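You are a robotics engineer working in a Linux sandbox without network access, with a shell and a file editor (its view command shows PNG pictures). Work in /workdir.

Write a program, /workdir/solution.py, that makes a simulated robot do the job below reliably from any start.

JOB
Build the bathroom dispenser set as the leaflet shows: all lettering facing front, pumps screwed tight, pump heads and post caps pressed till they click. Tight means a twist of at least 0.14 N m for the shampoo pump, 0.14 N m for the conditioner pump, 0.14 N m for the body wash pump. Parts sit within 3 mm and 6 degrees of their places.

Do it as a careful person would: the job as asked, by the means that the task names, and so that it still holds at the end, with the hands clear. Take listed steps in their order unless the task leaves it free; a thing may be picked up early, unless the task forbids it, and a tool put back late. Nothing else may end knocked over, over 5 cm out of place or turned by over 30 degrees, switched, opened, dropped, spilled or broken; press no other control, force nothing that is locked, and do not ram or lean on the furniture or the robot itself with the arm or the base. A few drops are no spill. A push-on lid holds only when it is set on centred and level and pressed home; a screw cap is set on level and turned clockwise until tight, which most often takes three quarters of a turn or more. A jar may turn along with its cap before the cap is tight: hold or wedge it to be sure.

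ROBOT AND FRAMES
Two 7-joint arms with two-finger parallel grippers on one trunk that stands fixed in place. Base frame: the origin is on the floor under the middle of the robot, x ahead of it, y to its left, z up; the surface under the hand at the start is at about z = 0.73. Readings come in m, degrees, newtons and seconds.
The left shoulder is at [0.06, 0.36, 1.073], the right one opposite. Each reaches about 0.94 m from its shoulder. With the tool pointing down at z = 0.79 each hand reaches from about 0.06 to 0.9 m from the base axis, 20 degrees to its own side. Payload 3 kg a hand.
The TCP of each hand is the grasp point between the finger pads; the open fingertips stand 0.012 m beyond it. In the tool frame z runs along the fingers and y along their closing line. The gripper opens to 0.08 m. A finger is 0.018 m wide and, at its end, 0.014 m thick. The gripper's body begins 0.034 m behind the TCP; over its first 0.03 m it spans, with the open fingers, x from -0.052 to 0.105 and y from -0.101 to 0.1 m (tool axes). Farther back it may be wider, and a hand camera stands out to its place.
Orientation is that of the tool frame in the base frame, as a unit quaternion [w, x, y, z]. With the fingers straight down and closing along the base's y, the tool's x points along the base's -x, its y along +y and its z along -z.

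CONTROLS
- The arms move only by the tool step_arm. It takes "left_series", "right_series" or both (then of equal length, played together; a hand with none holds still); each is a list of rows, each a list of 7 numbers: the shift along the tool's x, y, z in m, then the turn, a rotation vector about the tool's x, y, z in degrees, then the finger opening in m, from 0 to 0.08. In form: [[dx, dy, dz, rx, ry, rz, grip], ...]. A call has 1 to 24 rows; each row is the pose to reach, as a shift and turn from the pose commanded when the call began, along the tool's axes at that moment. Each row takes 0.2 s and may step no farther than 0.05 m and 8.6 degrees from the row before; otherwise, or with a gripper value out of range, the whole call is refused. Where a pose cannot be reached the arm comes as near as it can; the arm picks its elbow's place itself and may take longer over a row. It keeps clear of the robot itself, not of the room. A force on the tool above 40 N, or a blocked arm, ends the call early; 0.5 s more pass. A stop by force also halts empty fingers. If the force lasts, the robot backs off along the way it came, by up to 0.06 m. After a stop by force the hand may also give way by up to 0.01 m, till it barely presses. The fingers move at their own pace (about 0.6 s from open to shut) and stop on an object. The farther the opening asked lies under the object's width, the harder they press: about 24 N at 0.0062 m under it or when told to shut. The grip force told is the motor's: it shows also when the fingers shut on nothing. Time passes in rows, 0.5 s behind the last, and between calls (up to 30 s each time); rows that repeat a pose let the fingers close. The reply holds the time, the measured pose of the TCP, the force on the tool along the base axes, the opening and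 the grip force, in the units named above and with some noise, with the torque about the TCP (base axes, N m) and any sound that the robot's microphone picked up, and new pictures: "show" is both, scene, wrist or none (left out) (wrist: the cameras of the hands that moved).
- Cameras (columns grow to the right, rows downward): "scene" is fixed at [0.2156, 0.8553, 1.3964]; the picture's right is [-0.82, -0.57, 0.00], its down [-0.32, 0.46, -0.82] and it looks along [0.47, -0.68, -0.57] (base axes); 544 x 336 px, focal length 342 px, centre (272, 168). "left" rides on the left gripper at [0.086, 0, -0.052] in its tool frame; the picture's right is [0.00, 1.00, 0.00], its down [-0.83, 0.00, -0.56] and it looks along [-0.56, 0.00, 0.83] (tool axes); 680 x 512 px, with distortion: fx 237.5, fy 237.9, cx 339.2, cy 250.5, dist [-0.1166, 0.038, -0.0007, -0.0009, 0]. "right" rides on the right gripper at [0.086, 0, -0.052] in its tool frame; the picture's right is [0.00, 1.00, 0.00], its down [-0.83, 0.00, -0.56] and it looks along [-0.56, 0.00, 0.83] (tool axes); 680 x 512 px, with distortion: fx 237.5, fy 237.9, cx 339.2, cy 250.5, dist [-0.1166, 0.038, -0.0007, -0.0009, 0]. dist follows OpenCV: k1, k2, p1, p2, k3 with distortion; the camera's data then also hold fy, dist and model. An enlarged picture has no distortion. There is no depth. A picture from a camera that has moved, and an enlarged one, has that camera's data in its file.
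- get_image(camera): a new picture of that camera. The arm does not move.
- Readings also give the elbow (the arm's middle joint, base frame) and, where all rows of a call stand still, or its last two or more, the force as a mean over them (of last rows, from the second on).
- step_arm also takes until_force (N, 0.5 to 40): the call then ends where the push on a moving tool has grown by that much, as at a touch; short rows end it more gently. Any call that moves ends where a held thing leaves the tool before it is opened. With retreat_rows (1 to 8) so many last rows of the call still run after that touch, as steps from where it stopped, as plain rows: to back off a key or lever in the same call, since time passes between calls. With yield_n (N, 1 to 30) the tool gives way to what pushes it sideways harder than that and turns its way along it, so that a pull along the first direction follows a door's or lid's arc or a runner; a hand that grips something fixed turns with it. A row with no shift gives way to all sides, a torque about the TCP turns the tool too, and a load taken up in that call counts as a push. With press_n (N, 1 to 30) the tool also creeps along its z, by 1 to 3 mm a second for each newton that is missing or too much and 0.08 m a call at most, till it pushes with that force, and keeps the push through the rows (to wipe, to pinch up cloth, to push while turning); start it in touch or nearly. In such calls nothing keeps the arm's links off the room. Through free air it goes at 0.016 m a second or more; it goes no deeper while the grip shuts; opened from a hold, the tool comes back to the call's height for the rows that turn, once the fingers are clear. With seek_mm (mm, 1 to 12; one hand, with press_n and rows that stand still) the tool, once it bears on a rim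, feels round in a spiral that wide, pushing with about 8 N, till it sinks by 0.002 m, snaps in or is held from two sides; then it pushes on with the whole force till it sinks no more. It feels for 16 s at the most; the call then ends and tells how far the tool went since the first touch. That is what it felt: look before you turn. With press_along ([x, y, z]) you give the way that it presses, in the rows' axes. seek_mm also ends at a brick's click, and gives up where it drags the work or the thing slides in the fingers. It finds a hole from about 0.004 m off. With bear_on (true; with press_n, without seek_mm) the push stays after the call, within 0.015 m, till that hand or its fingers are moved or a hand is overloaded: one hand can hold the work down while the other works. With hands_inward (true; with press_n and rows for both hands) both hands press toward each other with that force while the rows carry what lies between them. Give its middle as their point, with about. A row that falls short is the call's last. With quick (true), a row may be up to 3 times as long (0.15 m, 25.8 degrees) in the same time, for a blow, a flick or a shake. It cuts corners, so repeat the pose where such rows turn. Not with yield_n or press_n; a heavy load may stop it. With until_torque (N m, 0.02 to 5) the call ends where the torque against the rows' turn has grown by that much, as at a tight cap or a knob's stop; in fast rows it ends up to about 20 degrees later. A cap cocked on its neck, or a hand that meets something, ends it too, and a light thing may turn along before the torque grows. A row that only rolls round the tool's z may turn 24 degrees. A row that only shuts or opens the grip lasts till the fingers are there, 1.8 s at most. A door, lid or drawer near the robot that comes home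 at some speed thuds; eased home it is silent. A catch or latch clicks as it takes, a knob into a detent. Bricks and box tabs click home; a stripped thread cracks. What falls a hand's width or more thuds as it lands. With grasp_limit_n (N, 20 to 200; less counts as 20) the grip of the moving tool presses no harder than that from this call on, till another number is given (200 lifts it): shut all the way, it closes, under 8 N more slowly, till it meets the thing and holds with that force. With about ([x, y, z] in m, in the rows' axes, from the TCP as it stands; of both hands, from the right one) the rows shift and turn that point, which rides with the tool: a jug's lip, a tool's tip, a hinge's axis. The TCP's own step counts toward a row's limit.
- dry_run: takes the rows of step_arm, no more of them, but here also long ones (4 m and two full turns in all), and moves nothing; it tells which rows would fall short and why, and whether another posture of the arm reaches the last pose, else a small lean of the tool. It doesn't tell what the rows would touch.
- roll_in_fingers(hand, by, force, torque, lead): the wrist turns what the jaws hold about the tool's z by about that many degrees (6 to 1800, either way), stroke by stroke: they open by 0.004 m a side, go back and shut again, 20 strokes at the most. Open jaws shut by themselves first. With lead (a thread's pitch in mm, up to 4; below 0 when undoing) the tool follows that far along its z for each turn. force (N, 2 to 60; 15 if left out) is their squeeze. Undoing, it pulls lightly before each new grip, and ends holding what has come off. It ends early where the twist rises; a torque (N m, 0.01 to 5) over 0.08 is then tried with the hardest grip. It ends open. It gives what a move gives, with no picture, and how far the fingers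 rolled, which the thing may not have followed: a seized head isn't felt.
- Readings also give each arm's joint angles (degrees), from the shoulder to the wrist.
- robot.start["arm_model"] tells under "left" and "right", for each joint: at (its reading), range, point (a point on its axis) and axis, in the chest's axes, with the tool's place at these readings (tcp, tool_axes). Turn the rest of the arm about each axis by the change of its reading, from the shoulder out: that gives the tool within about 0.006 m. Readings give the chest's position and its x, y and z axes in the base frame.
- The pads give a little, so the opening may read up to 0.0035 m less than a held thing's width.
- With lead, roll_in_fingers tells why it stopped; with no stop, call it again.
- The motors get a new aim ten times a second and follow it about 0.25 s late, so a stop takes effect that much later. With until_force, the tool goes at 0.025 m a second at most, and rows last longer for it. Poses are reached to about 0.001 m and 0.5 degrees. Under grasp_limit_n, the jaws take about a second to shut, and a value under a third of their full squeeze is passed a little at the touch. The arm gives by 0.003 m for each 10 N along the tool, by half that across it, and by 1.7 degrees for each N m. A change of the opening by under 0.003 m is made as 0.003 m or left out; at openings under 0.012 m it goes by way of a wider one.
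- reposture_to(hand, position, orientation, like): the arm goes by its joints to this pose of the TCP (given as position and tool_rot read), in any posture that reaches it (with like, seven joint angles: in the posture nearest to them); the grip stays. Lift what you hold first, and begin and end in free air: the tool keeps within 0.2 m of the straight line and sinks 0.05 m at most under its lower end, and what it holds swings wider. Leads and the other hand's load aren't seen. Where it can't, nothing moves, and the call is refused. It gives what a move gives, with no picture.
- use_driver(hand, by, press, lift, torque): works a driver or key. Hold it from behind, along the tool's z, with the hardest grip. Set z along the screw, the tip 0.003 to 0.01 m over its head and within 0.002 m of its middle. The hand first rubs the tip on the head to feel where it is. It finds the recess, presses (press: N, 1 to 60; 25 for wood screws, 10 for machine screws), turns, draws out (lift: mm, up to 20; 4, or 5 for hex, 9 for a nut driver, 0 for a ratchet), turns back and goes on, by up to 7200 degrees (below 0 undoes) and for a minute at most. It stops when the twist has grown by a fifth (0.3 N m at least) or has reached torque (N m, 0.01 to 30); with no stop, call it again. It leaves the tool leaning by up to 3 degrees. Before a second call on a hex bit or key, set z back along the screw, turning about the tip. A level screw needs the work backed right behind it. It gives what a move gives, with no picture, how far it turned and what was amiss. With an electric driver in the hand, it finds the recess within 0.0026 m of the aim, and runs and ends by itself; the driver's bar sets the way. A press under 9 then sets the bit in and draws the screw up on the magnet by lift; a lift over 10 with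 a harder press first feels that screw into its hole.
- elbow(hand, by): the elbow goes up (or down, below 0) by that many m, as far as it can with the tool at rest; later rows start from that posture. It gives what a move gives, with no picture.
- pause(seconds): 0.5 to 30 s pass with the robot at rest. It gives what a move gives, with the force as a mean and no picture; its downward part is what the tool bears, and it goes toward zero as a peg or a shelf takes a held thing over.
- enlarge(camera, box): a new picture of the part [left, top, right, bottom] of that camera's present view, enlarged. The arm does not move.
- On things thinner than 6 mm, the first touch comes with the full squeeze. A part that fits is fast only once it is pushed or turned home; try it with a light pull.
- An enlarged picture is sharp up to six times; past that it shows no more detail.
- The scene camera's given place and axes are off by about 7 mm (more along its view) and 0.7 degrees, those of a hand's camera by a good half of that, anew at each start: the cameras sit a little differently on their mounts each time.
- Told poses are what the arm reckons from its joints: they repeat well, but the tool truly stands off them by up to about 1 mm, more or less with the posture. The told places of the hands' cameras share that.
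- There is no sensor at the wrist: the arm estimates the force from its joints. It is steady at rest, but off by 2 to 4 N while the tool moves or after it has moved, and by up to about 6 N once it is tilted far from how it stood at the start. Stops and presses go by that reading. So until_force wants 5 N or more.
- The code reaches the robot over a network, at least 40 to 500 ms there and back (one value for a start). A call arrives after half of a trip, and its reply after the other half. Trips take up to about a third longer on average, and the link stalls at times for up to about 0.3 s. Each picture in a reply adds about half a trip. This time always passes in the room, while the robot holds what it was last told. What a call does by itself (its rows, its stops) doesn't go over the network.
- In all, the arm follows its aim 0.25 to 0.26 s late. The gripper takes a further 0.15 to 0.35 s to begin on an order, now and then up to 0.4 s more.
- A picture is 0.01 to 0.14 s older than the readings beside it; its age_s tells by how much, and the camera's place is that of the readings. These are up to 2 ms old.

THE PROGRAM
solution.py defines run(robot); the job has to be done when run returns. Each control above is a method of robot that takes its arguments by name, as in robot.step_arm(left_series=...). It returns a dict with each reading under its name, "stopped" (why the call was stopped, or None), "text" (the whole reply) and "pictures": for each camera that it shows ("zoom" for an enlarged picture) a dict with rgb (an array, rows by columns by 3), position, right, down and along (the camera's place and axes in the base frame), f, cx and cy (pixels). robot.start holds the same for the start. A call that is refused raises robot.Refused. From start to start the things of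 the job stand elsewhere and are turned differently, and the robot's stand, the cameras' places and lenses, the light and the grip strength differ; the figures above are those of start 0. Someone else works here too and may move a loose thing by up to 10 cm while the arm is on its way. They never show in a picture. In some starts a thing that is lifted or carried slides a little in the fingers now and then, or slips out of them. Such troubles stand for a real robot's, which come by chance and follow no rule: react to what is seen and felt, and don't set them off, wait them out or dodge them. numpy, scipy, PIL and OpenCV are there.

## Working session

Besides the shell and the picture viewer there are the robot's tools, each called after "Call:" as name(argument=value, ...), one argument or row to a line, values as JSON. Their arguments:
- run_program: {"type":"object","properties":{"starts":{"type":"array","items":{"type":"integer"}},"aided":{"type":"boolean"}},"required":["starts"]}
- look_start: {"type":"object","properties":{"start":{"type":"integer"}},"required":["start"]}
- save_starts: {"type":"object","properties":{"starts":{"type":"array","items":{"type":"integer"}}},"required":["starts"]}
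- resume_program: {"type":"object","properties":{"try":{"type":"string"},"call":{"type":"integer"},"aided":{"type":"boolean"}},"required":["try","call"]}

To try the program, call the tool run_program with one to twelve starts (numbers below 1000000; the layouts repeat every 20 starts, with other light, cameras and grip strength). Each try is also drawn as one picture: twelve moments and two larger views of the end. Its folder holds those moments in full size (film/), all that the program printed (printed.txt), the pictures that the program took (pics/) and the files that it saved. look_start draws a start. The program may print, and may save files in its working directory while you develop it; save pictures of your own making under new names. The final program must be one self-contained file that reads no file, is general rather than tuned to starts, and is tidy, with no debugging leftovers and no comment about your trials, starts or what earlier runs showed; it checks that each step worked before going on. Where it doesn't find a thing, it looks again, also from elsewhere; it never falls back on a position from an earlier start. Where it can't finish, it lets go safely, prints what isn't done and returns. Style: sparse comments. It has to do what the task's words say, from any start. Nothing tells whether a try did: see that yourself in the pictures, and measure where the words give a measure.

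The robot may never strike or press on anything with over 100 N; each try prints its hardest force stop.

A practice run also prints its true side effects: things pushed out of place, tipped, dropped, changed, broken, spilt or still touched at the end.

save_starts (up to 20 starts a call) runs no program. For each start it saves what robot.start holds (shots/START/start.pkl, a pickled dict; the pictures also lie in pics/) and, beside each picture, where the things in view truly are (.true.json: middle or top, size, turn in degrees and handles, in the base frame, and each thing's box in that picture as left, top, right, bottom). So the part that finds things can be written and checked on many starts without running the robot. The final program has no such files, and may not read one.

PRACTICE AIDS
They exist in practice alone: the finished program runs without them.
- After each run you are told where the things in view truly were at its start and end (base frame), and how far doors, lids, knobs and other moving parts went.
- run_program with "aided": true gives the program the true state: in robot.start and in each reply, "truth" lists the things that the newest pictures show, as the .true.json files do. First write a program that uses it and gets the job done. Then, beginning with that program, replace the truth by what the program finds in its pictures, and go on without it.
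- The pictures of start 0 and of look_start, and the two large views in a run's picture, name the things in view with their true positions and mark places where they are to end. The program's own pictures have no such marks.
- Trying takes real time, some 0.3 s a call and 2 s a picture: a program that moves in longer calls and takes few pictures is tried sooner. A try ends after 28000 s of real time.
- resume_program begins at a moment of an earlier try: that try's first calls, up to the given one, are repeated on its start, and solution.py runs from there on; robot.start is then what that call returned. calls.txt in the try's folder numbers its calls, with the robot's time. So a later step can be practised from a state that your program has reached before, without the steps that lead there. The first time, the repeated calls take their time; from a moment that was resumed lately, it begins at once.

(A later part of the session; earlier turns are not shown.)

```bash
cd /workdir; ls; ls dev; wc -l dev/p*_*.py; cat dev/b.sh dev/build.sh; cat dev/x10.py
```

```text
dev
pics
runs
shots
solution.py
start0
CAL.pkl
L0.pkl
LEAF.pkl
SPOT.pkl
_e.py
_r.py
b.sh
build.sh
dv.py
e1.py
e2.py
e3.py
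e4.py
e5.py
e6.py
e7.py
e8.py
e9.py
ed.py
hook.py
ik.py
lay.py
m.py
old
p0_head.py
p1_fit.py
p2_parts.py
p3_arm.py
p4_scene.py
p5_bench.py
p6_plan.py
p7_job.py
sh.py
shares.py
snap.sh
t1.py
t10.py
t11.py
t12.py
t13.py
t14.py
t14f.py
t15.py
t16.py
t17.py
t18.py
t19.py
t2.py
t20.py
t21.py
t22.py
t23.py
t24.py
t25.py
t26.py
t27.py
t28.py
t29.py
t3.py
t30.py
t31.py
t4.py
t40.py
t41.py
t42.py
t43.py
t44.py
t45.py
t46.py
t5.py
t50.py
t51.py
t52.py
t53.py
t54.py
t55.py
t56.py
t57.py
t58.py
t6.py
t60.py
t61.py
t62.py
t63.py
t64.py
t65.py
t66.py
t67.py
t68.py
t69.py
t7.py
t70.py
t71.py
t8.py
top.py
x1.py
x10.py
x11.py
x12.py
x13.py
x14.py
x15.py
x16.py
x17.py
x18.py
x19.py
x2.py
x3.py
x4.py
x5.py
x6.py
x7.py
x8.py
x9.py
x_base.py
    94 dev/p0_head.py
   308 dev/p1_fit.py
    77 dev/p2_parts.py
   272 dev/p3_arm.py
   328 dev/p4_scene.py
   341 dev/p5_bench.py
   214 dev/p6_plan.py
   428 dev/p7_job.py
  2062 total
#!/bin/bash
# dev build; optional: run-prefix call [main file]
cd /workdir/dev
if [ -n "$1" ]; then echo "RESUME='$(ls -d /workdir/runs/$1*|head -1)/state_$2.pkl'" > _r.py; else echo "RESUME=None" > _r.py; fi
./build.sh hook.py _r.py ${3:-x10.py}
#!/bin/bash
# usage: build.sh [extra files...]   (no extras = production)
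cd /workdir/dev
cat p[0-9]*_*.py "$@" > ../solution.py
python3 -m pyflakes ../solution.py 2>/dev/null | head
python3 -c "import ast;ast.parse(open('/workdir/solution.py').read())" && wc -l ../solution.py
def run(robot):
    robot=Spy(robot)
    J=robot.job=load_state(robot,RESUME) if RESUME else Job(robot)
    try: J.assemble() if RESUME else J.build()
    except (Trouble,robot.Refused) as t: print('GAVE UP',t); save_state(J,'gave up')
    J.finish()
    print('NOT PLACED',[p.name for p in J.parts if not p.done])
```

```bash
cd /workdir/dev; cat p0_head.py p1_fit.py p2_parts.py
```

```text
"""Builds the bathroom dispenser set in the order of its leaflet."""
import collections
import contextlib
import dataclasses
import functools
import itertools

import cv2
import numpy as np
from scipy import ndimage
from scipy.spatial.transform import Rotation

MM = 0.001
EX, EY, EZ = np.eye(3)
ZERO = np.zeros(3)
CUBE = np.array(list(itertools.product((-1, 1), repeat=3)))


class Trouble(Exception):
    """A step did not work; it may be tried again."""


# ---------------------------------------------------------------- frames

def rot(vec):
    return Rotation.from_rotvec(vec).as_matrix()


def rotvec(R):
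    return Rotation.from_matrix(R).as_rotvec()


def frame(p=ZERO, R=None):
    T = np.eye(4)
    T[:3, 3] = p
    if R is not None:
        T[:3, :3] = R
    return T


def mm(x=0.0, y=0.0, z=0.0, yaw=0.0, pitch=0.0):
    """Frame from millimetres and degrees."""
    return frame(np.array([x, y, z]) * MM, rot(EZ * np.radians(yaw)) @ rot(EY * np.radians(pitch)))


def inv(T):
    return frame(-T[:3, :3].T @ T[:3, 3], T[:3, :3].T)


def squared(T):
    """T with its axes set square again."""
    return frame(T[:3, 3], rot(rotvec(T[:3, :3])))


def apply(T, P):
    return np.asarray(P) @ T[:3, :3].T + T[:3, 3]


def nudged(T, d):
    """T shifted by d[:3] and turned by d[3:] in its own axes."""
    return T @ frame(d[:3], rot(d[3:6]))


def raised(T, dz):
    return frame(EZ * dz) @ T


def spun(T, angle):
    """T turned about the vertical through its origin."""
    return frame(T[:3, 3], rot(EZ * np.radians(angle)) @ T[:3, :3])


def yaw_of(T):
    return np.degrees(np.arctan2(T[1, 0], T[0, 0]))


def tilt_of(T):
    return np.degrees(np.arccos(np.clip(T[2, 2], -1, 1)))


def wrap(a, period=360.0):
    return (a + period / 2) % period - period / 2


def unit(v):
    return v / (np.linalg.norm(v, axis=-1, keepdims=True) + 1e-12)


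def apart(A, B):
    """Distance (m) and angle (degrees) between two frames."""
    return np.linalg.norm(A[:3, 3] - B[:3, 3]), np.degrees(np.linalg.norm(rotvec(A[:3, :3].T @ B[:3, :3])))


DOWN = frame(R=np.diag([-1.0, 1.0, -1.0]))


# ---------------------------------------------------------------- shapes and their fit to pictures

class Shape:
    """Edges and solids of a part; built in millimetres, kept in metres."""

    def __init__(self, step=3.0):
        self.step = step
        self.rows, self.boxes, self.tubes = [], [], []

    def table(self):
        return np.array(self.rows)

    def balls(self):
        """Rows of x, y, z and radius along the edges."""
        return self.table[::2][:, [0, 1, 2, 12]]

    def hulls(self):
        """The corners of each solid."""
        turn = np.linspace(0, 2 * np.pi, 12, endpoint=False)
        rims = [[(x + r * np.cos(a), y + r * np.sin(a), z) for a in turn for z in (z0, z1)]
                for x, y, z0, z1, r in self.tubes]
        return [c + h * CUBE for c, h in self.boxes] + [np.array(rim) for rim in rims]

    def bounds(self):
        P = np.concatenate(self.hulls)
        return (P.max(0) + P.min(0)) / 2, (P.max(0) - P.min(0)) / 2

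    def corners(self, margin=0.0):
        return self.bounds[0] + (self.bounds[1] + margin) * CUBE

    def _add(self, P, T, n1, n2, r, weight):
        for row in zip(P, *(np.broadcast_to(v, P.shape) for v in (T, n1, n2))):
            self.rows.append(np.concatenate([row[0] * MM, *row[1:], [r * MM, weight]]))
        return self

    def line(self, a, b, n1=EZ, n2=EZ, r=0.0, weight=1.0):
        a, b = np.array(a, float), np.array(b, float)
        n = max(2, int(round(np.linalg.norm(b - a) / self.step)))
        s = (np.arange(n)[:, None] + 0.8) / (n + 0.6)
        return self._add(a + s * (b - a), unit(b - a), n1, n2, r, weight)

    def ring(self, x, y, z, radius, up=1, out=0, r=0.0, weight=1.0):
        a = np.linspace(0, 2 * np.pi, max(24, int(6.3 * radius / self.step)), endpoint=False)
        e = np.stack([np.cos(a), np.sin(a), 0 * a], 1)
        P = np.array([x, y, z - up * r]) + e * (radius - r)
        return self._add(P, np.cross(EZ, e), EZ * up, e if out else EZ * up, r, weight)

    def window(self, x, y, z, w, d):
        c = [(x - w / 2, y - d / 2, z), (x + w / 2, y - d / 2, z), (x + w / 2, y + d / 2, z), (x - w / 2, y + d / 2, z)]
        for i in range(4):
            self.line(c[i - 1], c[i])
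        return self

    def box(self, x, y, z0, z1, w, d, r=0.0, foot=0.0, weight=1.0):
        c, h = np.array([x, y, (z0 + z1) / 2]), np.array([w, d, z1 - z0]) / 2
        self.boxes.append((c * MM, (h - 0.3 * r - 0.1) * MM))
        for k, si, sj in itertools.product(range(3), (-1, 1), (-1, 1)):
            n1, n2 = np.eye(3)[k - 1] * si, np.eye(3)[k - 2] * sj
            share = weight * (foot if min(n1[2], n2[2]) < 0 else 1.0)
            if share:
                mid, half = c + (n1 + n2) * (h - r), np.eye(3)[k] * (h - r)
                self.line(mid - half, mid + half, n1, n2, r, share)
        return self

    def tube(self, x, y, z0, z1, radius, r=0.0, top=1.0, foot=0.0, weight=1.0):
        self.tubes.append(np.array([x, y, z0 + 0.3 * r + 0.1, z1 - 0.3 * r - 0.1, radius - 0.3 * r - 0.15]) * MM)
        self.line((x, y, z0 + r), (x, y, z1 - r), ZERO, ZERO, radius, weight)
        for z, up, share in ((z1, 1, top), (z0, -1, foot)):
            if share:
                self.ring(x, y, z, radius, up, 1, r, share * weight)
        return self

    def include(self, other, p):
        """Takes in another shape, shifted by p (m)."""
        self.rows += [np.concatenate([row[:3] + p, row[3:]]) for row in other.rows[::max(1, round(self.step / other.step))]]
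        self.boxes += [(c + p, h) for c, h in other.boxes]
        self.tubes += [tube + (p[0], p[1], p[2], p[2], 0) for tube in other.tubes]
        return self

    def hides(self, P, eye):
        """Which points lie behind a solid as seen from eye (own frame)."""
        D = eye - P
        D = np.where(np.abs(D) < 1e-9, 1e-9, D)
        hit = np.zeros(len(P), bool)
        for c, h in self.boxes:
            a, b = (c - h - P) / D, (c + h - P) / D
            hit |= np.maximum(np.minimum(a, b).max(1), 0) < np.minimum(np.maximum(a, b).min(1), 1)
        for x, y, z0, z1, radius in self.tubes:
            Q = P[:, :2] - (x, y)
            dd, qd = (D[:, :2] ** 2).sum(1), (Q * D[:, :2]).sum(1)
            root = np.sqrt(np.maximum(qd ** 2 - dd * ((Q ** 2).sum(1) - radius ** 2), 0))
            a, b = (z0 - P[:, 2]) / D[:, 2], (z1 - P[:, 2]) / D[:, 2]
            near = np.maximum(np.maximum((-qd - root) / dd, np.minimum(a, b)), 0)
            hit |= near < np.minimum(np.minimum((-qd + root) / dd, np.maximum(a, b)), 1)
        return hit

    def distance(self, P):
        """Signed distance of the points (own frame) to the nearest solid."""
        spans = [np.abs(P - c) - h for c, h in self.boxes]
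        for x, y, z0, z1, radius in self.tubes:
            spans.append(np.stack([np.hypot(P[:, 0] - x, P[:, 1] - y) - radius,
                                   np.abs(P[:, 2] - (z0 + z1) / 2) - (z1 - z0) / 2], 1))
        return np.min([np.linalg.norm(np.maximum(s, 0), axis=1) + np.minimum(s.max(1), 0) for s in spans], 0)

    def gap(self, balls, T, most):
        """Least distance to the balls (rows of x, y, z, radius), which T puts into the own frame."""
        P = apply(T, balls[:, :3])
        near = (np.abs(P - self.bounds[0]) - self.bounds[1]).max(1) - balls[:, 3] < most
        return min(most, (self.distance(P[near]) - balls[near, 3]).min()) if near.any() else most

    def outline(self, eye):
        """Points, tangents and weights of the edges that show from eye (own frame)."""
        E = self.table
        P, T, n1, n2, r, w = E[:, :3], E[:, 3:6], E[:, 6:9], E[:, 9:12], E[:, 12:13], E[:, 13]
        ray = unit(eye - P)
        side = unit(np.cross(T, ray))
        steep = np.abs((T * ray).sum(1)) < 0.97
        sharp = (r[:, 0] == 0) & (np.maximum((n1 * ray).sum(1), (n2 * ray).sum(1)) > 0.05)
        keep = [(P, sharp)]
        for s in (side, -side):
            keep.append((P + r * s, (r[:, 0] > 0) & (np.minimum((s * n1).sum(1), (s * n2).sum(1)) > -1e-6)))
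        index = np.concatenate([np.nonzero(k & steep)[0] for _, k in keep])
        Q = np.concatenate([q[k & steep] for q, k in keep])
        seen = ~self.hides(Q, eye)
        return Q[seen], T[index][seen], w[index][seen]


class Lens:
    """A hand camera's told mount, and what the true one differs by."""
    SPREAD = np.array([3e-3] * 3 + [6e-3] * 3)

    def __init__(self, mount):
        self.mount, self.error, self.table = mount, np.zeros(6), np.zeros(3)


def camera_axes(pic):
    u, _, vt = np.linalg.svd(np.array([pic['right'], pic['down'], pic['along']], float).T)
    return u @ vt


class View:
    """An undistorted picture, taken by a hand whose TCP stood at tcp."""

    def __init__(self, pic, lens, tcp, opening):
        self.rgb, self.lens, self.opening = pic['rgb'], lens, opening
        self.f, self.centre = float(pic['f']), np.array([pic['cx'], pic['cy']], float)
        self.tool = frame(tcp, camera_axes(pic) @ lens.mount[:3, :3].T)
        self.told = self.tool @ lens.mount
        self.size = np.array(self.rgb.shape[1::-1])
        self.tone = self.blurred(0.8)

    def blurred(self, sigma):
        return cv2.GaussianBlur(self.rgb.astype(np.float32), (0, 0), sigma)

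    def pose(self, error=None):
        return nudged(self.told, self.lens.error if error is None else error)

    def eye(self):
        return self.pose()[:3, 3]

    def project(self, P, error=None):
        Q = apply(inv(self.pose(error)), P)
        return self.centre + self.f * Q[..., :2] / np.maximum(Q[..., 2:], 1e-3)

    def scale(self, P):
        """Pixels to the metre at P."""
        return self.f / max(apply(inv(self.pose()), P)[2], 0.02)

    def shows(self, P, margin=3, hand=True):
        uv = self.project(P)
        ok = ((uv > margin) & (uv < self.size - 1 - margin)).all(-1)
        if hand and self.opening is not None:
            back = inv(self.tool)
            ok &= ~hand_screen(round(self.opening, 3)).hides(apply(back, P), apply(back, self.eye()))
        return ok

    def edges(self, shape, T, others=()):
        """The shape's visible edge points: own frame, pixels, pixel normals, weights."""
        eye = self.eye()
        Q, D, w = shape.outline(apply(inv(T), eye))
        P = apply(T, Q)
        ok = self.shows(P)
        for other, O in others:
            ok &= ~other.hides(apply(inv(O), P), apply(inv(O), eye))
        uv = self.project(P[ok])
        along = unit(self.project(apply(T, Q[ok] + 1e-4 * D[ok])) - uv)
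        return Q[ok], uv, along[:, ::-1] * (1, -1), w[ok]


def sample(img, uv):
    flat = np.asarray(uv, np.float32).reshape(-1, 2)
    padded = np.resize(flat, (len(flat) // 1024 + 1, 1024, 2))
    out = cv2.remap(img, padded, None, cv2.INTER_LINEAR, borderMode=cv2.BORDER_REPLICATE)
    return out.reshape((-1,) + img.shape[2:])[:len(flat)].reshape(np.shape(uv)[:-1] + img.shape[2:])


def find_edges(view, uv, normal, reach):
    """Offsets (px) of the likeliest edges along the normals, and the trust in each."""
    n = int(np.ceil(reach)) + 1
    across = uv[:, None] + np.arange(-n - 1, n + 2)[None, :, None] * normal[:, None]
    along = (normal[:, ::-1] * (1, -1))[:, None]
    strip = sum(sample(view.tone, across + k * along) for k in (-1.5, 0, 1.5)) / 3
    g = np.sqrt((((strip[:, 2:] - strip[:, :-2]) / 2) ** 2).mean(-1))
    d = np.arange(-n + 1, n)
    mid = g[:, 1:-1]
    strength = ((mid >= g[:, :-2]) & (mid > g[:, 2:])) * mid / (strip[:, 2:-2].mean(-1) + 14)
    merit = strength / (strength + 0.06) * np.exp(-0.5 * (d / (0.7 * reach)) ** 2)
    k, i = merit.argmax(1), np.arange(len(uv))
    a, b, c = g[i, k], g[i, k + 1], g[i, k + 2]
    offset = d[k] + np.clip(0.5 * (c - a) / np.maximum(2 * b - a - c, 1e-6), -0.5, 0.5)
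    return offset, strength[i, k] ** 2 / (strength[i, k] ** 2 + 0.03 ** 2)


class Sight:
    """A shape at a pose in some views. spread tells how far each of its six degrees of
    freedom may give (m, rad), in the axes of pivot; others are the (shape, pose) pairs that may hide it."""

    def __init__(self, shape, pose, views, spread, others=(), pivot=np.eye(4)):
        self.shape, self.pose, self.views, self.others, self.pivot = shape, pose, views, others, pivot
        self.spread, self.share = np.array(spread, float), 0.0


def refine(sights, reach=(3, 2, 1.2, 0.8, 0.6), lens=None):
    """Moves the sights (and the lens, if given) onto the edges within reach (mm) of them.
    Leaves in each sight the share of its outline that was found."""
    spread = np.concatenate([s.spread for s in sights] + [Lens.SPREAD if lens else np.zeros(6)])
    active = np.nonzero(spread)[0]
    x = np.concatenate([np.zeros(6 * len(sights)), lens.error if lens else np.zeros(6)])
    starts = [(squared(s.pose) @ squared(s.pivot), inv(squared(s.pivot))) for s in sights]

    def moved(x):
        return [nudged(T, x[6 * k:6 * k + 6]) @ back for k, (T, back) in enumerate(starts)]

    for span in reach:
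        found, totals = [], np.full(len(sights), 8.0)
        for k, sight in enumerate(sights):
            for view in sight.views:
                Q, uv, normal, w = view.edges(sight.shape, sight.pose, sight.others)
                if len(Q):
                    px = max(1.5, span * MM * view.scale(apply(sight.pose, Q.mean(0))))
                    offset, trust = find_edges(view, uv, normal, px)
                    found.append((k, view, Q, uv + offset[:, None] * normal, normal, w * trust, px))
                    totals[k] += w.sum()
        if not found:
            return

        def misses(x):
            poses = moved(x)
            return np.concatenate([((v.project(apply(poses[k], Q), x[-6:] if lens else None) - goal) * n).sum(1)
                                   for k, v, Q, goal, n, _, _ in found])

        owner = np.concatenate([np.full(len(f[2]), f[0]) for f in found])
        trust = np.concatenate([f[5] for f in found])
        width = np.concatenate([np.full(len(f[2]), 0.4 * f[6]) for f in found])
        weight = trust / (3 * width) ** 2
        e = misses(x)
        J = np.stack([(misses(x + 1e-6 * np.eye(len(x))[i]) - e) / 1e-6 for i in active], 1)
        step = np.zeros(len(active))
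        for _ in range(6):
            W = weight / (1 + ((e + J @ step) / width) ** 2) ** 2
            H = J.T @ (J * W[:, None]) + np.diag(spread[active] ** -2)
            step = -np.linalg.solve(H, J.T @ (W * e) + x[active] / spread[active] ** 2)
        x[active] += step
        near = trust * (np.abs(e + J @ step) < 2 * width)
        for k, (sight, T) in enumerate(zip(sights, moved(x))):
            sight.pose, sight.share = T, near[owner == k].sum() / totals[k]
        if lens:
            lens.error = x[-6:].copy()


def fit(shape, pose, views, spread=(1, 1, 0, 0, 0, 1), reach=(3, 2, 1.2, 0.8, 0.6), others=(), pivot=None):
    """The fitted pose and the share of the outline found; spread is in the axes of pivot, else of the base."""
    sight = Sight(shape, pose, views, spread, others, frame(R=pose[:3, :3].T) if pivot is None else inv(pose) @ pivot)
    refine([sight], reach)
    return sight.pose, sight.share


def search(shape, poses, views, span, step, others=(), keep=1):
    """Best poses among those given, each shifted level by up to span (mm). Returns (score, pose) pairs."""
    ticks = np.arange(-int(span / step), int(span / step) + 1) * step * MM
    shifts = np.array([(x, y, 0) for x in ticks for y in ticks])
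    slopes = []
    for view in views:
        blur = max(0.8, 0.45 * step * MM * view.scale(poses[0][:3, 3]))
        tone = np.log(view.blurred(blur) + 14)
        gx, gy = (cv2.Sobel(tone, -1, *k, ksize=1) * (blur + 0.6) / 2.8 for k in ((1, 0), (0, 1)))
        tensor = np.stack([(gx * gx).mean(2), 2 * (gx * gy).mean(2), (gy * gy).mean(2)], -1)
        slopes.append(tensor / (tensor[..., :1] + tensor[..., 2:] + 0.03 ** 2))
    ranked = []
    for T in poses:
        score, total = np.zeros(len(shifts)), 1e-9
        for view, slope in zip(views, slopes):
            Q, _, n, w = view.edges(shape, T, others)
            some = slice(None, None, len(Q) // 200 + 1)
            Q, n, w = Q[some], n[some], w[some]
            if len(Q):
                uv = view.project(apply(T, Q)[None] + shifts[:, None])
                cos2 = np.stack([n[:, 0] ** 2 - n[:, 1] ** 2, 2 * n[:, 0] * n[:, 1], n[:, 1] ** 2 - n[:, 0] ** 2], 1)
                score += np.einsum('spk,pk->s', sample(slope, uv), cos2 * w[:, None])
                total += w.sum()
        ranked.append((score.max() / total, frame(shifts[score.argmax()]) @ T))
    return sorted(ranked, key=lambda pair: -pair[0])[:keep]


# ---------------------------------------------------------------- the parts (mm, origin under the middle, front toward -y)

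PITCH, POCKET_Y, FLOOR, SLOT_Y, POST_X, POST_TOP, PIN_TOP = 62.0, 16.0, 10.0, -41.0, 106.0, 108.7, 128.0
SEAT, CAP_SEAT, PUMP_SEAT, HEAD_SEAT, LEAD = 12.0, 116.3, 121.0, 147.5, 3.0


def stand_shape():
    s = Shape(4).box(0, 0, 0, FLOOR, 240, 100, foot=0.3)
    s.box(0, 16.3, FLOOR, 34.6, 182.4, 57.6).box(0, SLOT_Y, FLOOR, 19.3, 180.2, 10.9)
    for x in (-PITCH, 0, PITCH):
        s.window(x, POCKET_Y, 34.6, 50.4, 50.4).window(x, SLOT_Y, 19.3, 51.9, 5.6)
    for x in (-POST_X, POST_X):
        s.tube(x, POCKET_Y, FLOOR, POST_TOP, 5.9).tube(x, POCKET_Y, POST_TOP, PIN_TOP - 0.6, 3.95, 1.3)
    return s


def bottle_shape(w=48, h=96.0, rv=5.5, rt=5.5, rb=5.5, neck=11.55, top=121.9, bore=8.35):
    s = Shape(2.5).box(0, 0, 0, h - 0.5, w - 1, w - 1, 6, weight=0).tube(0, 0, h + 4, top, neck).ring(0, 0, top, bore)
    for out, along in ((EX, EY), (EY, -EX), (-EX, -EY), (-EY, EX)):
        corner = (out + along) * (w / 2 - rv)
        s.line(corner + 5 * EZ, corner + (h - 6) * EZ, out, along, rv)
        for z, up, r, weight in ((h - rt, EZ, rt, 1.5), (rb, -EZ, rb, 0.6)):
            middle = out * (w / 2 - r) + z * EZ
            s.line(middle - 19 * along, middle + 19 * along, out, up, r, weight)
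    return s


def bar_shape(l=240, w=40, t=8, big=13.0, small=4.8):
    s = Shape(3).box(0, 0, 0, t, l, w, foot=0.5)
    for x, radius in ((-POST_X, small), (-PITCH, big), (0, big), (PITCH, big), (POST_X, small)):
        s.ring(x, 0, t, radius)
    return s


def cap_shape(r=9, h=15, top=19, r2=5):
    s = Shape(1).tube(0, 0, 0, h, r, foot=0.6)
    s.tubes.append(np.array([0, 0, h, top - 0.1, r2]) * MM)
    return s.ring(0, 0, top, r2)


def head_shape(r=12, z0=8.8, z1=20.4, f=2.8, skirt=8.8, l=35.8, w=8.1, s0=12.8, s1=18.1):
    s = Shape(1.2).tube(0, 0, z0, z1, r, f, foot=1).tube(0, 0, 0, z0, skirt, top=0, foot=0.5)
    return s.box(0, -(l + 8) / 2, s0, s1, w, l - 8, 1.0, foot=1)


def pump_shape(r=15.53, h=16, r0=15.86, stem=4.55, top=36.8, r1=3.5, c=1.5, tube=2.7):
    s = Shape(1.5).tube(0, 0, 0, h, r, 0.6).ring(0, 0, 0, r0, -1, 1, weight=0.6)
    s.tube(0, 0, h, top - c, stem, top=0).ring(0, 0, top, r1)
    return s.tube(0, 0, -84, 0, tube, top=0, weight=0.2)


def plate_shape(l=50, t=4, h=28):
    s = Shape(1.2).box(0, 0, 0, h, l, t, foot=0.3)
    for stripe in (24.4, 25.55):
        s.line((-21, -t / 2, stripe), (21, -t / 2, stripe), -EY, -EY, weight=0.5)
    return s


def pump_rack_shape(l=190, w=44, z0=92, z1=100, bw=64, bh=10, wall=10):
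    s = Shape(4).box(0, 0, z0, z1, l, w, foot=0.5).box(0, 0, 0, bh, l, bw, foot=0.3)
    return s.box(-(l - wall) / 2, 0, bh, z0, wall, w).box((l - wall) / 2, 0, bh, z0, wall, w)


def plate_rack_shape(l=230, w=34, h=11, slot=5.2):
    s = Shape(4).box(0, 0, 0, h, l, w, foot=0.3)
    return s.line((-l / 2, slot / 2, h), (l / 2, slot / 2, h)).line((-l / 2, -slot / 2, h), (l / 2, -slot / 2, h))


def bar_rest_shape(x=74, t=10, w=50, h=12, spine=12, sh=5):
    return Shape(2).box(-x, 0, 0, h, t, w).box(x, 0, 0, h, t, w).box(0, 0, 0, sh, 2 * x, spine)


STAND, BOTTLE, BAR, CAP, HEAD = stand_shape(), bottle_shape(), bar_shape(), cap_shape(), head_shape()
PUMP, PLATE, PUMP_RACK, PLATE_RACK, BAR_REST = pump_shape(), plate_shape(), pump_rack_shape(), plate_rack_shape(), bar_rest_shape()
LEAFLET, LEAFLET_LEAN = Shape(100).box(0, 30, 0, 314, 421, 60), frame(R=rot(-EX * np.radians(29)))
```

```bash
cd /workdir/dev; cat p3_arm.py
```

```text
# ---------------------------------------------------------------- the arms

HOVER, UPPER_ARM, FOREARM = 55 * MM, 0.3266, 0.3928
ELBOW_OUT = (-90, 50, 100, 158, -100, 50, 90)


def finger_edges(opening):
    """Edges of the two fingers as the hand camera sees them, in the tool frame."""
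    shape = Shape(0.7)
    for a, b in (((7.40, 2.5, 10.67), (7.40, 7.0, 10.67)), ((-9.00, 1.5, -5.40), (-9.00, 6.0, -5.40)),
                 ((9.12, 9.36, -4.8), (8.89, 9.45, 7.7)), ((7.0, 7.92, -6.25), (-7.0, 7.93, -6.24)),
                 ((8.93, 14.38, -3.8), (8.73, 14.42, 7.2)), ((9.09, 16.34, -7.34), (9.89, 21.63, -16.41)),
                 ((-9.16, 8.99, -7.58), (-9.83, 14.08, -16.54))):
        for side in (-1, 1):
            shape.line(*[(x, side * (opening * 500 + y), z) for x, y, z in (a, b)], EX, EX)
    return shape


@functools.lru_cache(maxsize=None)
def hand_screen(opening):
    """The parts of the hand that hide things from its own camera."""
    shape, half = Shape(100).box(0, 0, -100, -33, 46, 206), opening * 500
    for side in (-1, 1):
        shape.box(0, side * (half + 7.5), -7, 12.5, 20, 16).box(0, side * (half + 15), -20, -6, 22, 18)
        shape.box(0, side * (half + 21), -35, -19, 23, 16)
    return shape


def skin(x0, x1, y0, y1, z0, z1, step, radius=0.0):
    """Balls on the faces of a box (mm in, m out)."""
    axes = [np.linspace(a, b, int(np.ceil(abs(b - a) / step)) + 1) for a, b in ((x0, x1), (y0, y1), (z0, z1))]
    grid = np.stack(np.meshgrid(*axes, radius, indexing='ij'), -1)[:, :, :, 0]
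    shell = np.ones(grid.shape[:3], bool)
    shell[1:-1, 1:-1, 1:-1] = False
    return grid[shell] * MM


@functools.lru_cache(maxsize=None)
def hand_skin(opening):
    """Balls on the hand's surface, in the tool frame."""
    half = opening * 500
    parts = [skin(-21, 21, -101, 101, -100, -35.5, 8, 3), skin(-28, 28, -100, 100, -140, -100, 14, 5),
             skin(-51, -28, -16, 16, -85, -47, 8, 3), skin(71, 104, -15, 15, -67, -35, 7, 3),
             skin(22, 70, -6, 6, -100, -55, 12, 3)]
    turn = np.linspace(0, 2 * np.pi, 24, endpoint=False)
    for z, radius in ((-100, 42), (-115, 42), (-130, 42), (-150, 44), (-180, 50), (-220, 55), (-270, 55)):
        parts.append(np.array([(radius * np.cos(a), radius * np.sin(a), z, 8) for a in turn]) * MM)
    for side in (-1, 1):
        for y0, y1, z0, z1 in ((0, 14.5, -6, 11.5), (8, 22, -18, -12), (14, 28, -34, -26)):
            parts.append(skin(-9, 9, side * (half + y0), side * (half + y1), z0, z1, 5))
    return np.concatenate(parts)


def loaded_hand(opening, shape, held):
    return np.concatenate([hand_skin(round(opening, 3)), np.c_[apply(held, shape.balls[:, :3]), shape.balls[:, 3]]])


def closing_yaw(T):
    return np.degrees(np.arctan2(-T[0, 1], T[1, 1]))


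class Arm:
    """One arm. aim is the pose last commanded, pose the one last measured."""

    def __init__(self, robot, side):
        self.robot, self.side, self.sign = robot, side, 1 if side == 'left' else -1
        start, self.sounds = robot.start, ''
        self.note(start)
        self.aim, self.samples = self.pose, 3
        self.opening, self.fingers, self.calibrated = round(self.width, 3), None, False
        self.load = self.held = self.source = self.lost = None
        self.elbow_out = False
        self.home = mm(430, self.sign * 540, 1090) @ DOWN
        self.shoulder = np.array(start['chest position']) + start['arm_model'][side]['point'][0]
        pic = start['pictures'][side]
        self.lens = Lens(inv(self.pose) @ frame(pic['position'], camera_axes(pic)))
        self.matrix = np.array([[pic['f'], 0, pic['cx']], [0, pic.get('fy', pic['f']), pic['cy']], [0, 0, 1]])
        self.dist = np.array(pic.get('dist', np.zeros(5)), float)
        self.size = np.array(pic['rgb'].shape[1::-1])

    def note(self, reply):
        def read(name):
            return np.array(reply[f'{self.side}_{name}'], float)

        self.pose = frame(read('position'), Rotation.from_quat(np.roll(read('tool_rot'), -1)).as_matrix())
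        self.force, self.torque, self.joints = read('wrist_force'), read('torque'), read('joint angles')
        self.width, self.squeeze = float(read('gripper_width')), float(read('gripper_force'))
        self.sounds += reply.get('heard', '')
        return reply

    def resync(self):
        self.aim, self.samples = self.pose, 0

    # ---- reach

    def bearing(self, T):
        d = T[:3, 3] - 0.2 * T[:3, 2] - self.shoulder
        return np.degrees(np.arctan2(d[1], d[0]))

    def roll(self, T):
        """How far the last joint stands from the middle of its range at this pose."""
        return wrap(closing_yaw(T) - self.bearing(T) + 45 * self.sign)

    def wrist(self, T):
        """Where the wrist is from the shoulder: along the tool and across it."""
        d = T[:3, 3] - 0.207 * T[:3, 2] - self.shoulder
        along = d @ T[:3, 2]
        return along, np.linalg.norm(d - along * T[:3, 2]) - 0.088

    def stretch(self, T):
        return np.hypot(*self.wrist(T))

    def cramped(self, T):
        """Whether the sixth joint would be at its end unless the elbow swings out."""
        along, across = self.wrist(T)
        stretch = np.hypot(along, across)
        at_wrist = np.arccos(np.clip((FOREARM ** 2 + stretch ** 2 - UPPER_ARM ** 2) / (2 * FOREARM * stretch), -1, 1))
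        return np.degrees(np.arctan2(across, along) - at_wrist) < -13

    def slack(self, T):
        """Room left before a limit of the arm, or before the other one; below zero the pose is out of reach."""
        stretch, side, roll = self.stretch(T), self.sign * (T[1, 3] - 0.1 * T[1, 2]), abs(self.roll(T))
        slack, lean = min((0.706 - stretch) / 0.04, (stretch - 0.2) / 0.05, (side + 0.27) / 0.08), 180 - tilt_of(T)
        if lean > 37:
            outward, across, _ = T[:3, 2] @ rot(EZ * np.radians(self.bearing(T)))
            slack, roll = min(slack, (60 - lean) / 6, (0.1 - outward) / 0.2), roll + 80 * abs(across)
        return min(slack, (156 - roll) / 20)

    def within_reach(self, T, least=0.25):
        """T, shifted toward the shoulder or away from it as far as needed."""
        inward = unit((self.shoulder - T[:3, 3]) * (1, 1, 0))
        for _ in range(30):
            stretch = self.stretch(T)
            if least < stretch < 0.7:
                break
            T = frame((0.01 if stretch > 0.5 else -0.01) * inward) @ T
        return T

    def hover(self, T):
        """Where the hand stands before it goes to T, and after it leaves."""
        return self.within_reach(T @ frame(-HOVER * EZ))

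    def balls(self):
        return loaded_hand(self.width, self.load.shape, self.held) if self.load else hand_skin(round(self.width, 3))

    # ---- motion

    def line(self, start, goal, step=0.045, eased=True):
        """Poses from start to goal, turning the way that the last joint allows."""
        yaws = [self.roll(T) + self.bearing(T) - 45 * self.sign for T in (start, goal)]
        leans = [rot(-EZ * np.radians(yaw)) @ T[:3, :3] for yaw, T in zip(yaws, (start, goal))]
        swing = rotvec(leans[0].T @ leans[1])
        shift = goal[:3, 3] - start[:3, 3]
        size = max(np.linalg.norm(shift) / step, (abs(yaws[1] - yaws[0]) + np.degrees(np.linalg.norm(swing))) / 8.2)
        eased = eased and size > 0.6
        count = max(1, int(np.ceil(size * (1.5 if eased else 1))))
        s = np.arange(1, count + 1) / count
        return [frame(start[:3, 3] + k * shift,
                      rot(EZ * np.radians(yaws[0] + k * (yaws[1] - yaws[0]))) @ leans[0] @ rot(k * swing))
                for k in (s * s * (3 - 2 * s) if eased else s)]

    def rows(self, poses):
        back = inv(self.aim)
        return [[round(float(v), 5) for v in (*D[:3, 3], *np.degrees(rotvec(D[:3, :3])), self.opening)]
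                for D in (back @ T for T in poses)]

    def play(self, poses, **options):
        """Runs through the poses. Returns why it stopped, or None."""
        for first in range(0, len(poses), 21):
            chunk, width = poses[first:first + 21], self.width
            reply = self.note(self.robot.step_arm(**{self.side + '_series': self.rows(chunk)}, **options))
            stopped, self.aim = reply['stopped'], chunk[-1]
            off, turn = apart(self.pose, self.aim)
            short = any('out of reach' in key for key in reply) or off > 0.025 or turn > 10
            if stopped or short:
                self.resync()
            if self.load and (self.width < width - 6 * MM or self.squeeze < 4):
                self.lost, self.load.pose, self.load = self.load, None, None
                raise Trouble(f'the {self.lost.name} slipped out of the fingers')
            if stopped:
                return stopped
            if short and (off > 0.005 or turn > 2):
                raise Trouble(f'the {self.side} arm fell short by {off / MM:.0f} mm and {turn:.0f} degrees')
        return None

    def path(self, goals, step, eased=True):
        poses = [self.aim]
        for goal in goals:
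            if max(np.array(apart(poses[-1], goal)) / (1e-4, 0.02)) > 1:
                poses += self.line(poses[-1], goal, step, eased)
        return poses[1:] + [poses[-1]] * 3

    def go(self, *goals, step=0.045):
        """Moves through free air by straight lines and comes to rest."""
        stopped = self.play(self.path(goals, step))
        if stopped:
            raise Trouble(f'the {self.side} arm was stopped: {stopped}')
        if abs(self.force[2]) < 8:
            self.samples = min(self.samples + 1, 6)
            D = inv(self.aim) @ self.pose
            self.aim = nudged(self.aim, np.concatenate([D[:3, 3], rotvec(D[:3, :3])]) / self.samples)

    def feel(self, *goals, step=0.005, force=8):
        """Moves slowly. Returns whether a touch has stopped it."""
        stopped = self.play(self.path(goals, step, eased=False), until_force=force)
        note('felt', None, None, f'{apart(self.pose, goals[-1])[0] / MM:.1f} left', np.round(self.force, 1))
        return bool(stopped)

    def grip(self, opening, **options):
        self.opening = float(np.clip(opening, 0, 0.08))
        self.play([self.aim] * 4, **options)

    def reposture(self, T, like=None):
        """Goes through free air to T, in the posture nearest to these joint angles or in the usual one, if it can."""
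        x, y, z, w = Rotation.from_matrix(T[:3, :3]).as_quat()
        usual = -self.sign * self.bearing(T), 5, 0, 125, 0, 55, self.sign * self.roll(T) - 45
        with contextlib.suppress(self.robot.Refused):
            self.note(self.robot.reposture_to(hand=self.side, position=T[:3, 3].tolist(),
                                              orientation=[float(v) for v in (w, x, y, z)],
                                              like=[float(v) for v in like or usual]))
            self.aim, self.samples, self.elbow_out = T if apart(self.pose, T)[0] < 0.005 else self.pose, 2, bool(like)

    def swung(self, most):
        """Whether the elbow has swung aside by more than this angle."""
        return self.elbow_out or abs(self.joints[2]) > most or abs(self.joints[0]) > 95

    def unwind(self):
        if self.swung(25):
            self.reposture(self.aim)

    def parked(self):
        return apart(self.aim, self.home)[0] < 0.01

    # ---- seeing

    def look(self, points=None, box=None):
        """An enlarged picture of the box, or of the part of the view that holds the points."""
        if box is None:
            Q = apply(inv(nudged(self.pose @ self.lens.mount, self.lens.error)), points)
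            Q = np.c_[np.clip(Q[:, :2] / np.maximum(Q[:, 2:], 0.01), -1.7, 1.7), np.ones(len(Q))]
            uv = cv2.projectPoints(Q, ZERO, ZERO, self.matrix, self.dist)[0].reshape(-1, 2)
            low, high = np.clip(uv.min(0), 0, self.size), np.clip(uv.max(0), 0, self.size)
            half = self.size / 2 * np.clip(((high - low + 8) / self.size).max(), 1 / 6, 1)
            middle = np.clip((low + high) / 2, half, self.size - half)
            box = [*(middle - half), *(middle + half)]
        reply = self.robot.enlarge(camera=self.side, box=[int(round(v)) for v in box])
        return View(reply['pictures']['zoom'], self.lens, self.pose[:3, 3], self.width)

    def sight_fingers(self):
        """Ties the camera's place to the fingers that it sees."""
        view = self.look(box=[170, 290, 510, 440])
        shape, view.opening = finger_edges(view.opening), None
        T = search(shape, [view.tool @ mm(z=z) for z in np.arange(-15, 15.1, 1.5)], [view], 14, 0.8)[0][1]
        T, _ = fit(shape, T, [view], (1, 1, 1, 0, 0, 0), (1, 0.7, 0.5, 0.4))
        self.lens.error[:3] -= view.told[:3, :3].T @ (T[:3, 3] - view.tool[:3, 3])
        self.fingers = Sight(shape, view.tool, [view], (3e-4, 3e-4, 0, 0, 0, 0))

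    def facing(self, point, distance, yaw, pitch=0.0, off=15.0):
        """Tool pose that has the point at this distance from the camera, off degrees above its axis."""
        T = mm(yaw=yaw, pitch=pitch) @ DOWN
        camera = T @ self.lens.mount
        ray = camera[:3, :3] @ (0, -np.sin(np.radians(off)), np.cos(np.radians(off)))
        return frame(point - distance * ray - camera[:3, 3]) @ T

    def eye(self, T):
        return (T @ self.lens.mount)[:3, 3]

    def would_see(self, T, point):
        x, y, z = apply(inv(T @ self.lens.mount), point)
        return abs(x) < 0.9 * z and -0.8 * z < y < 0.2 * z
```

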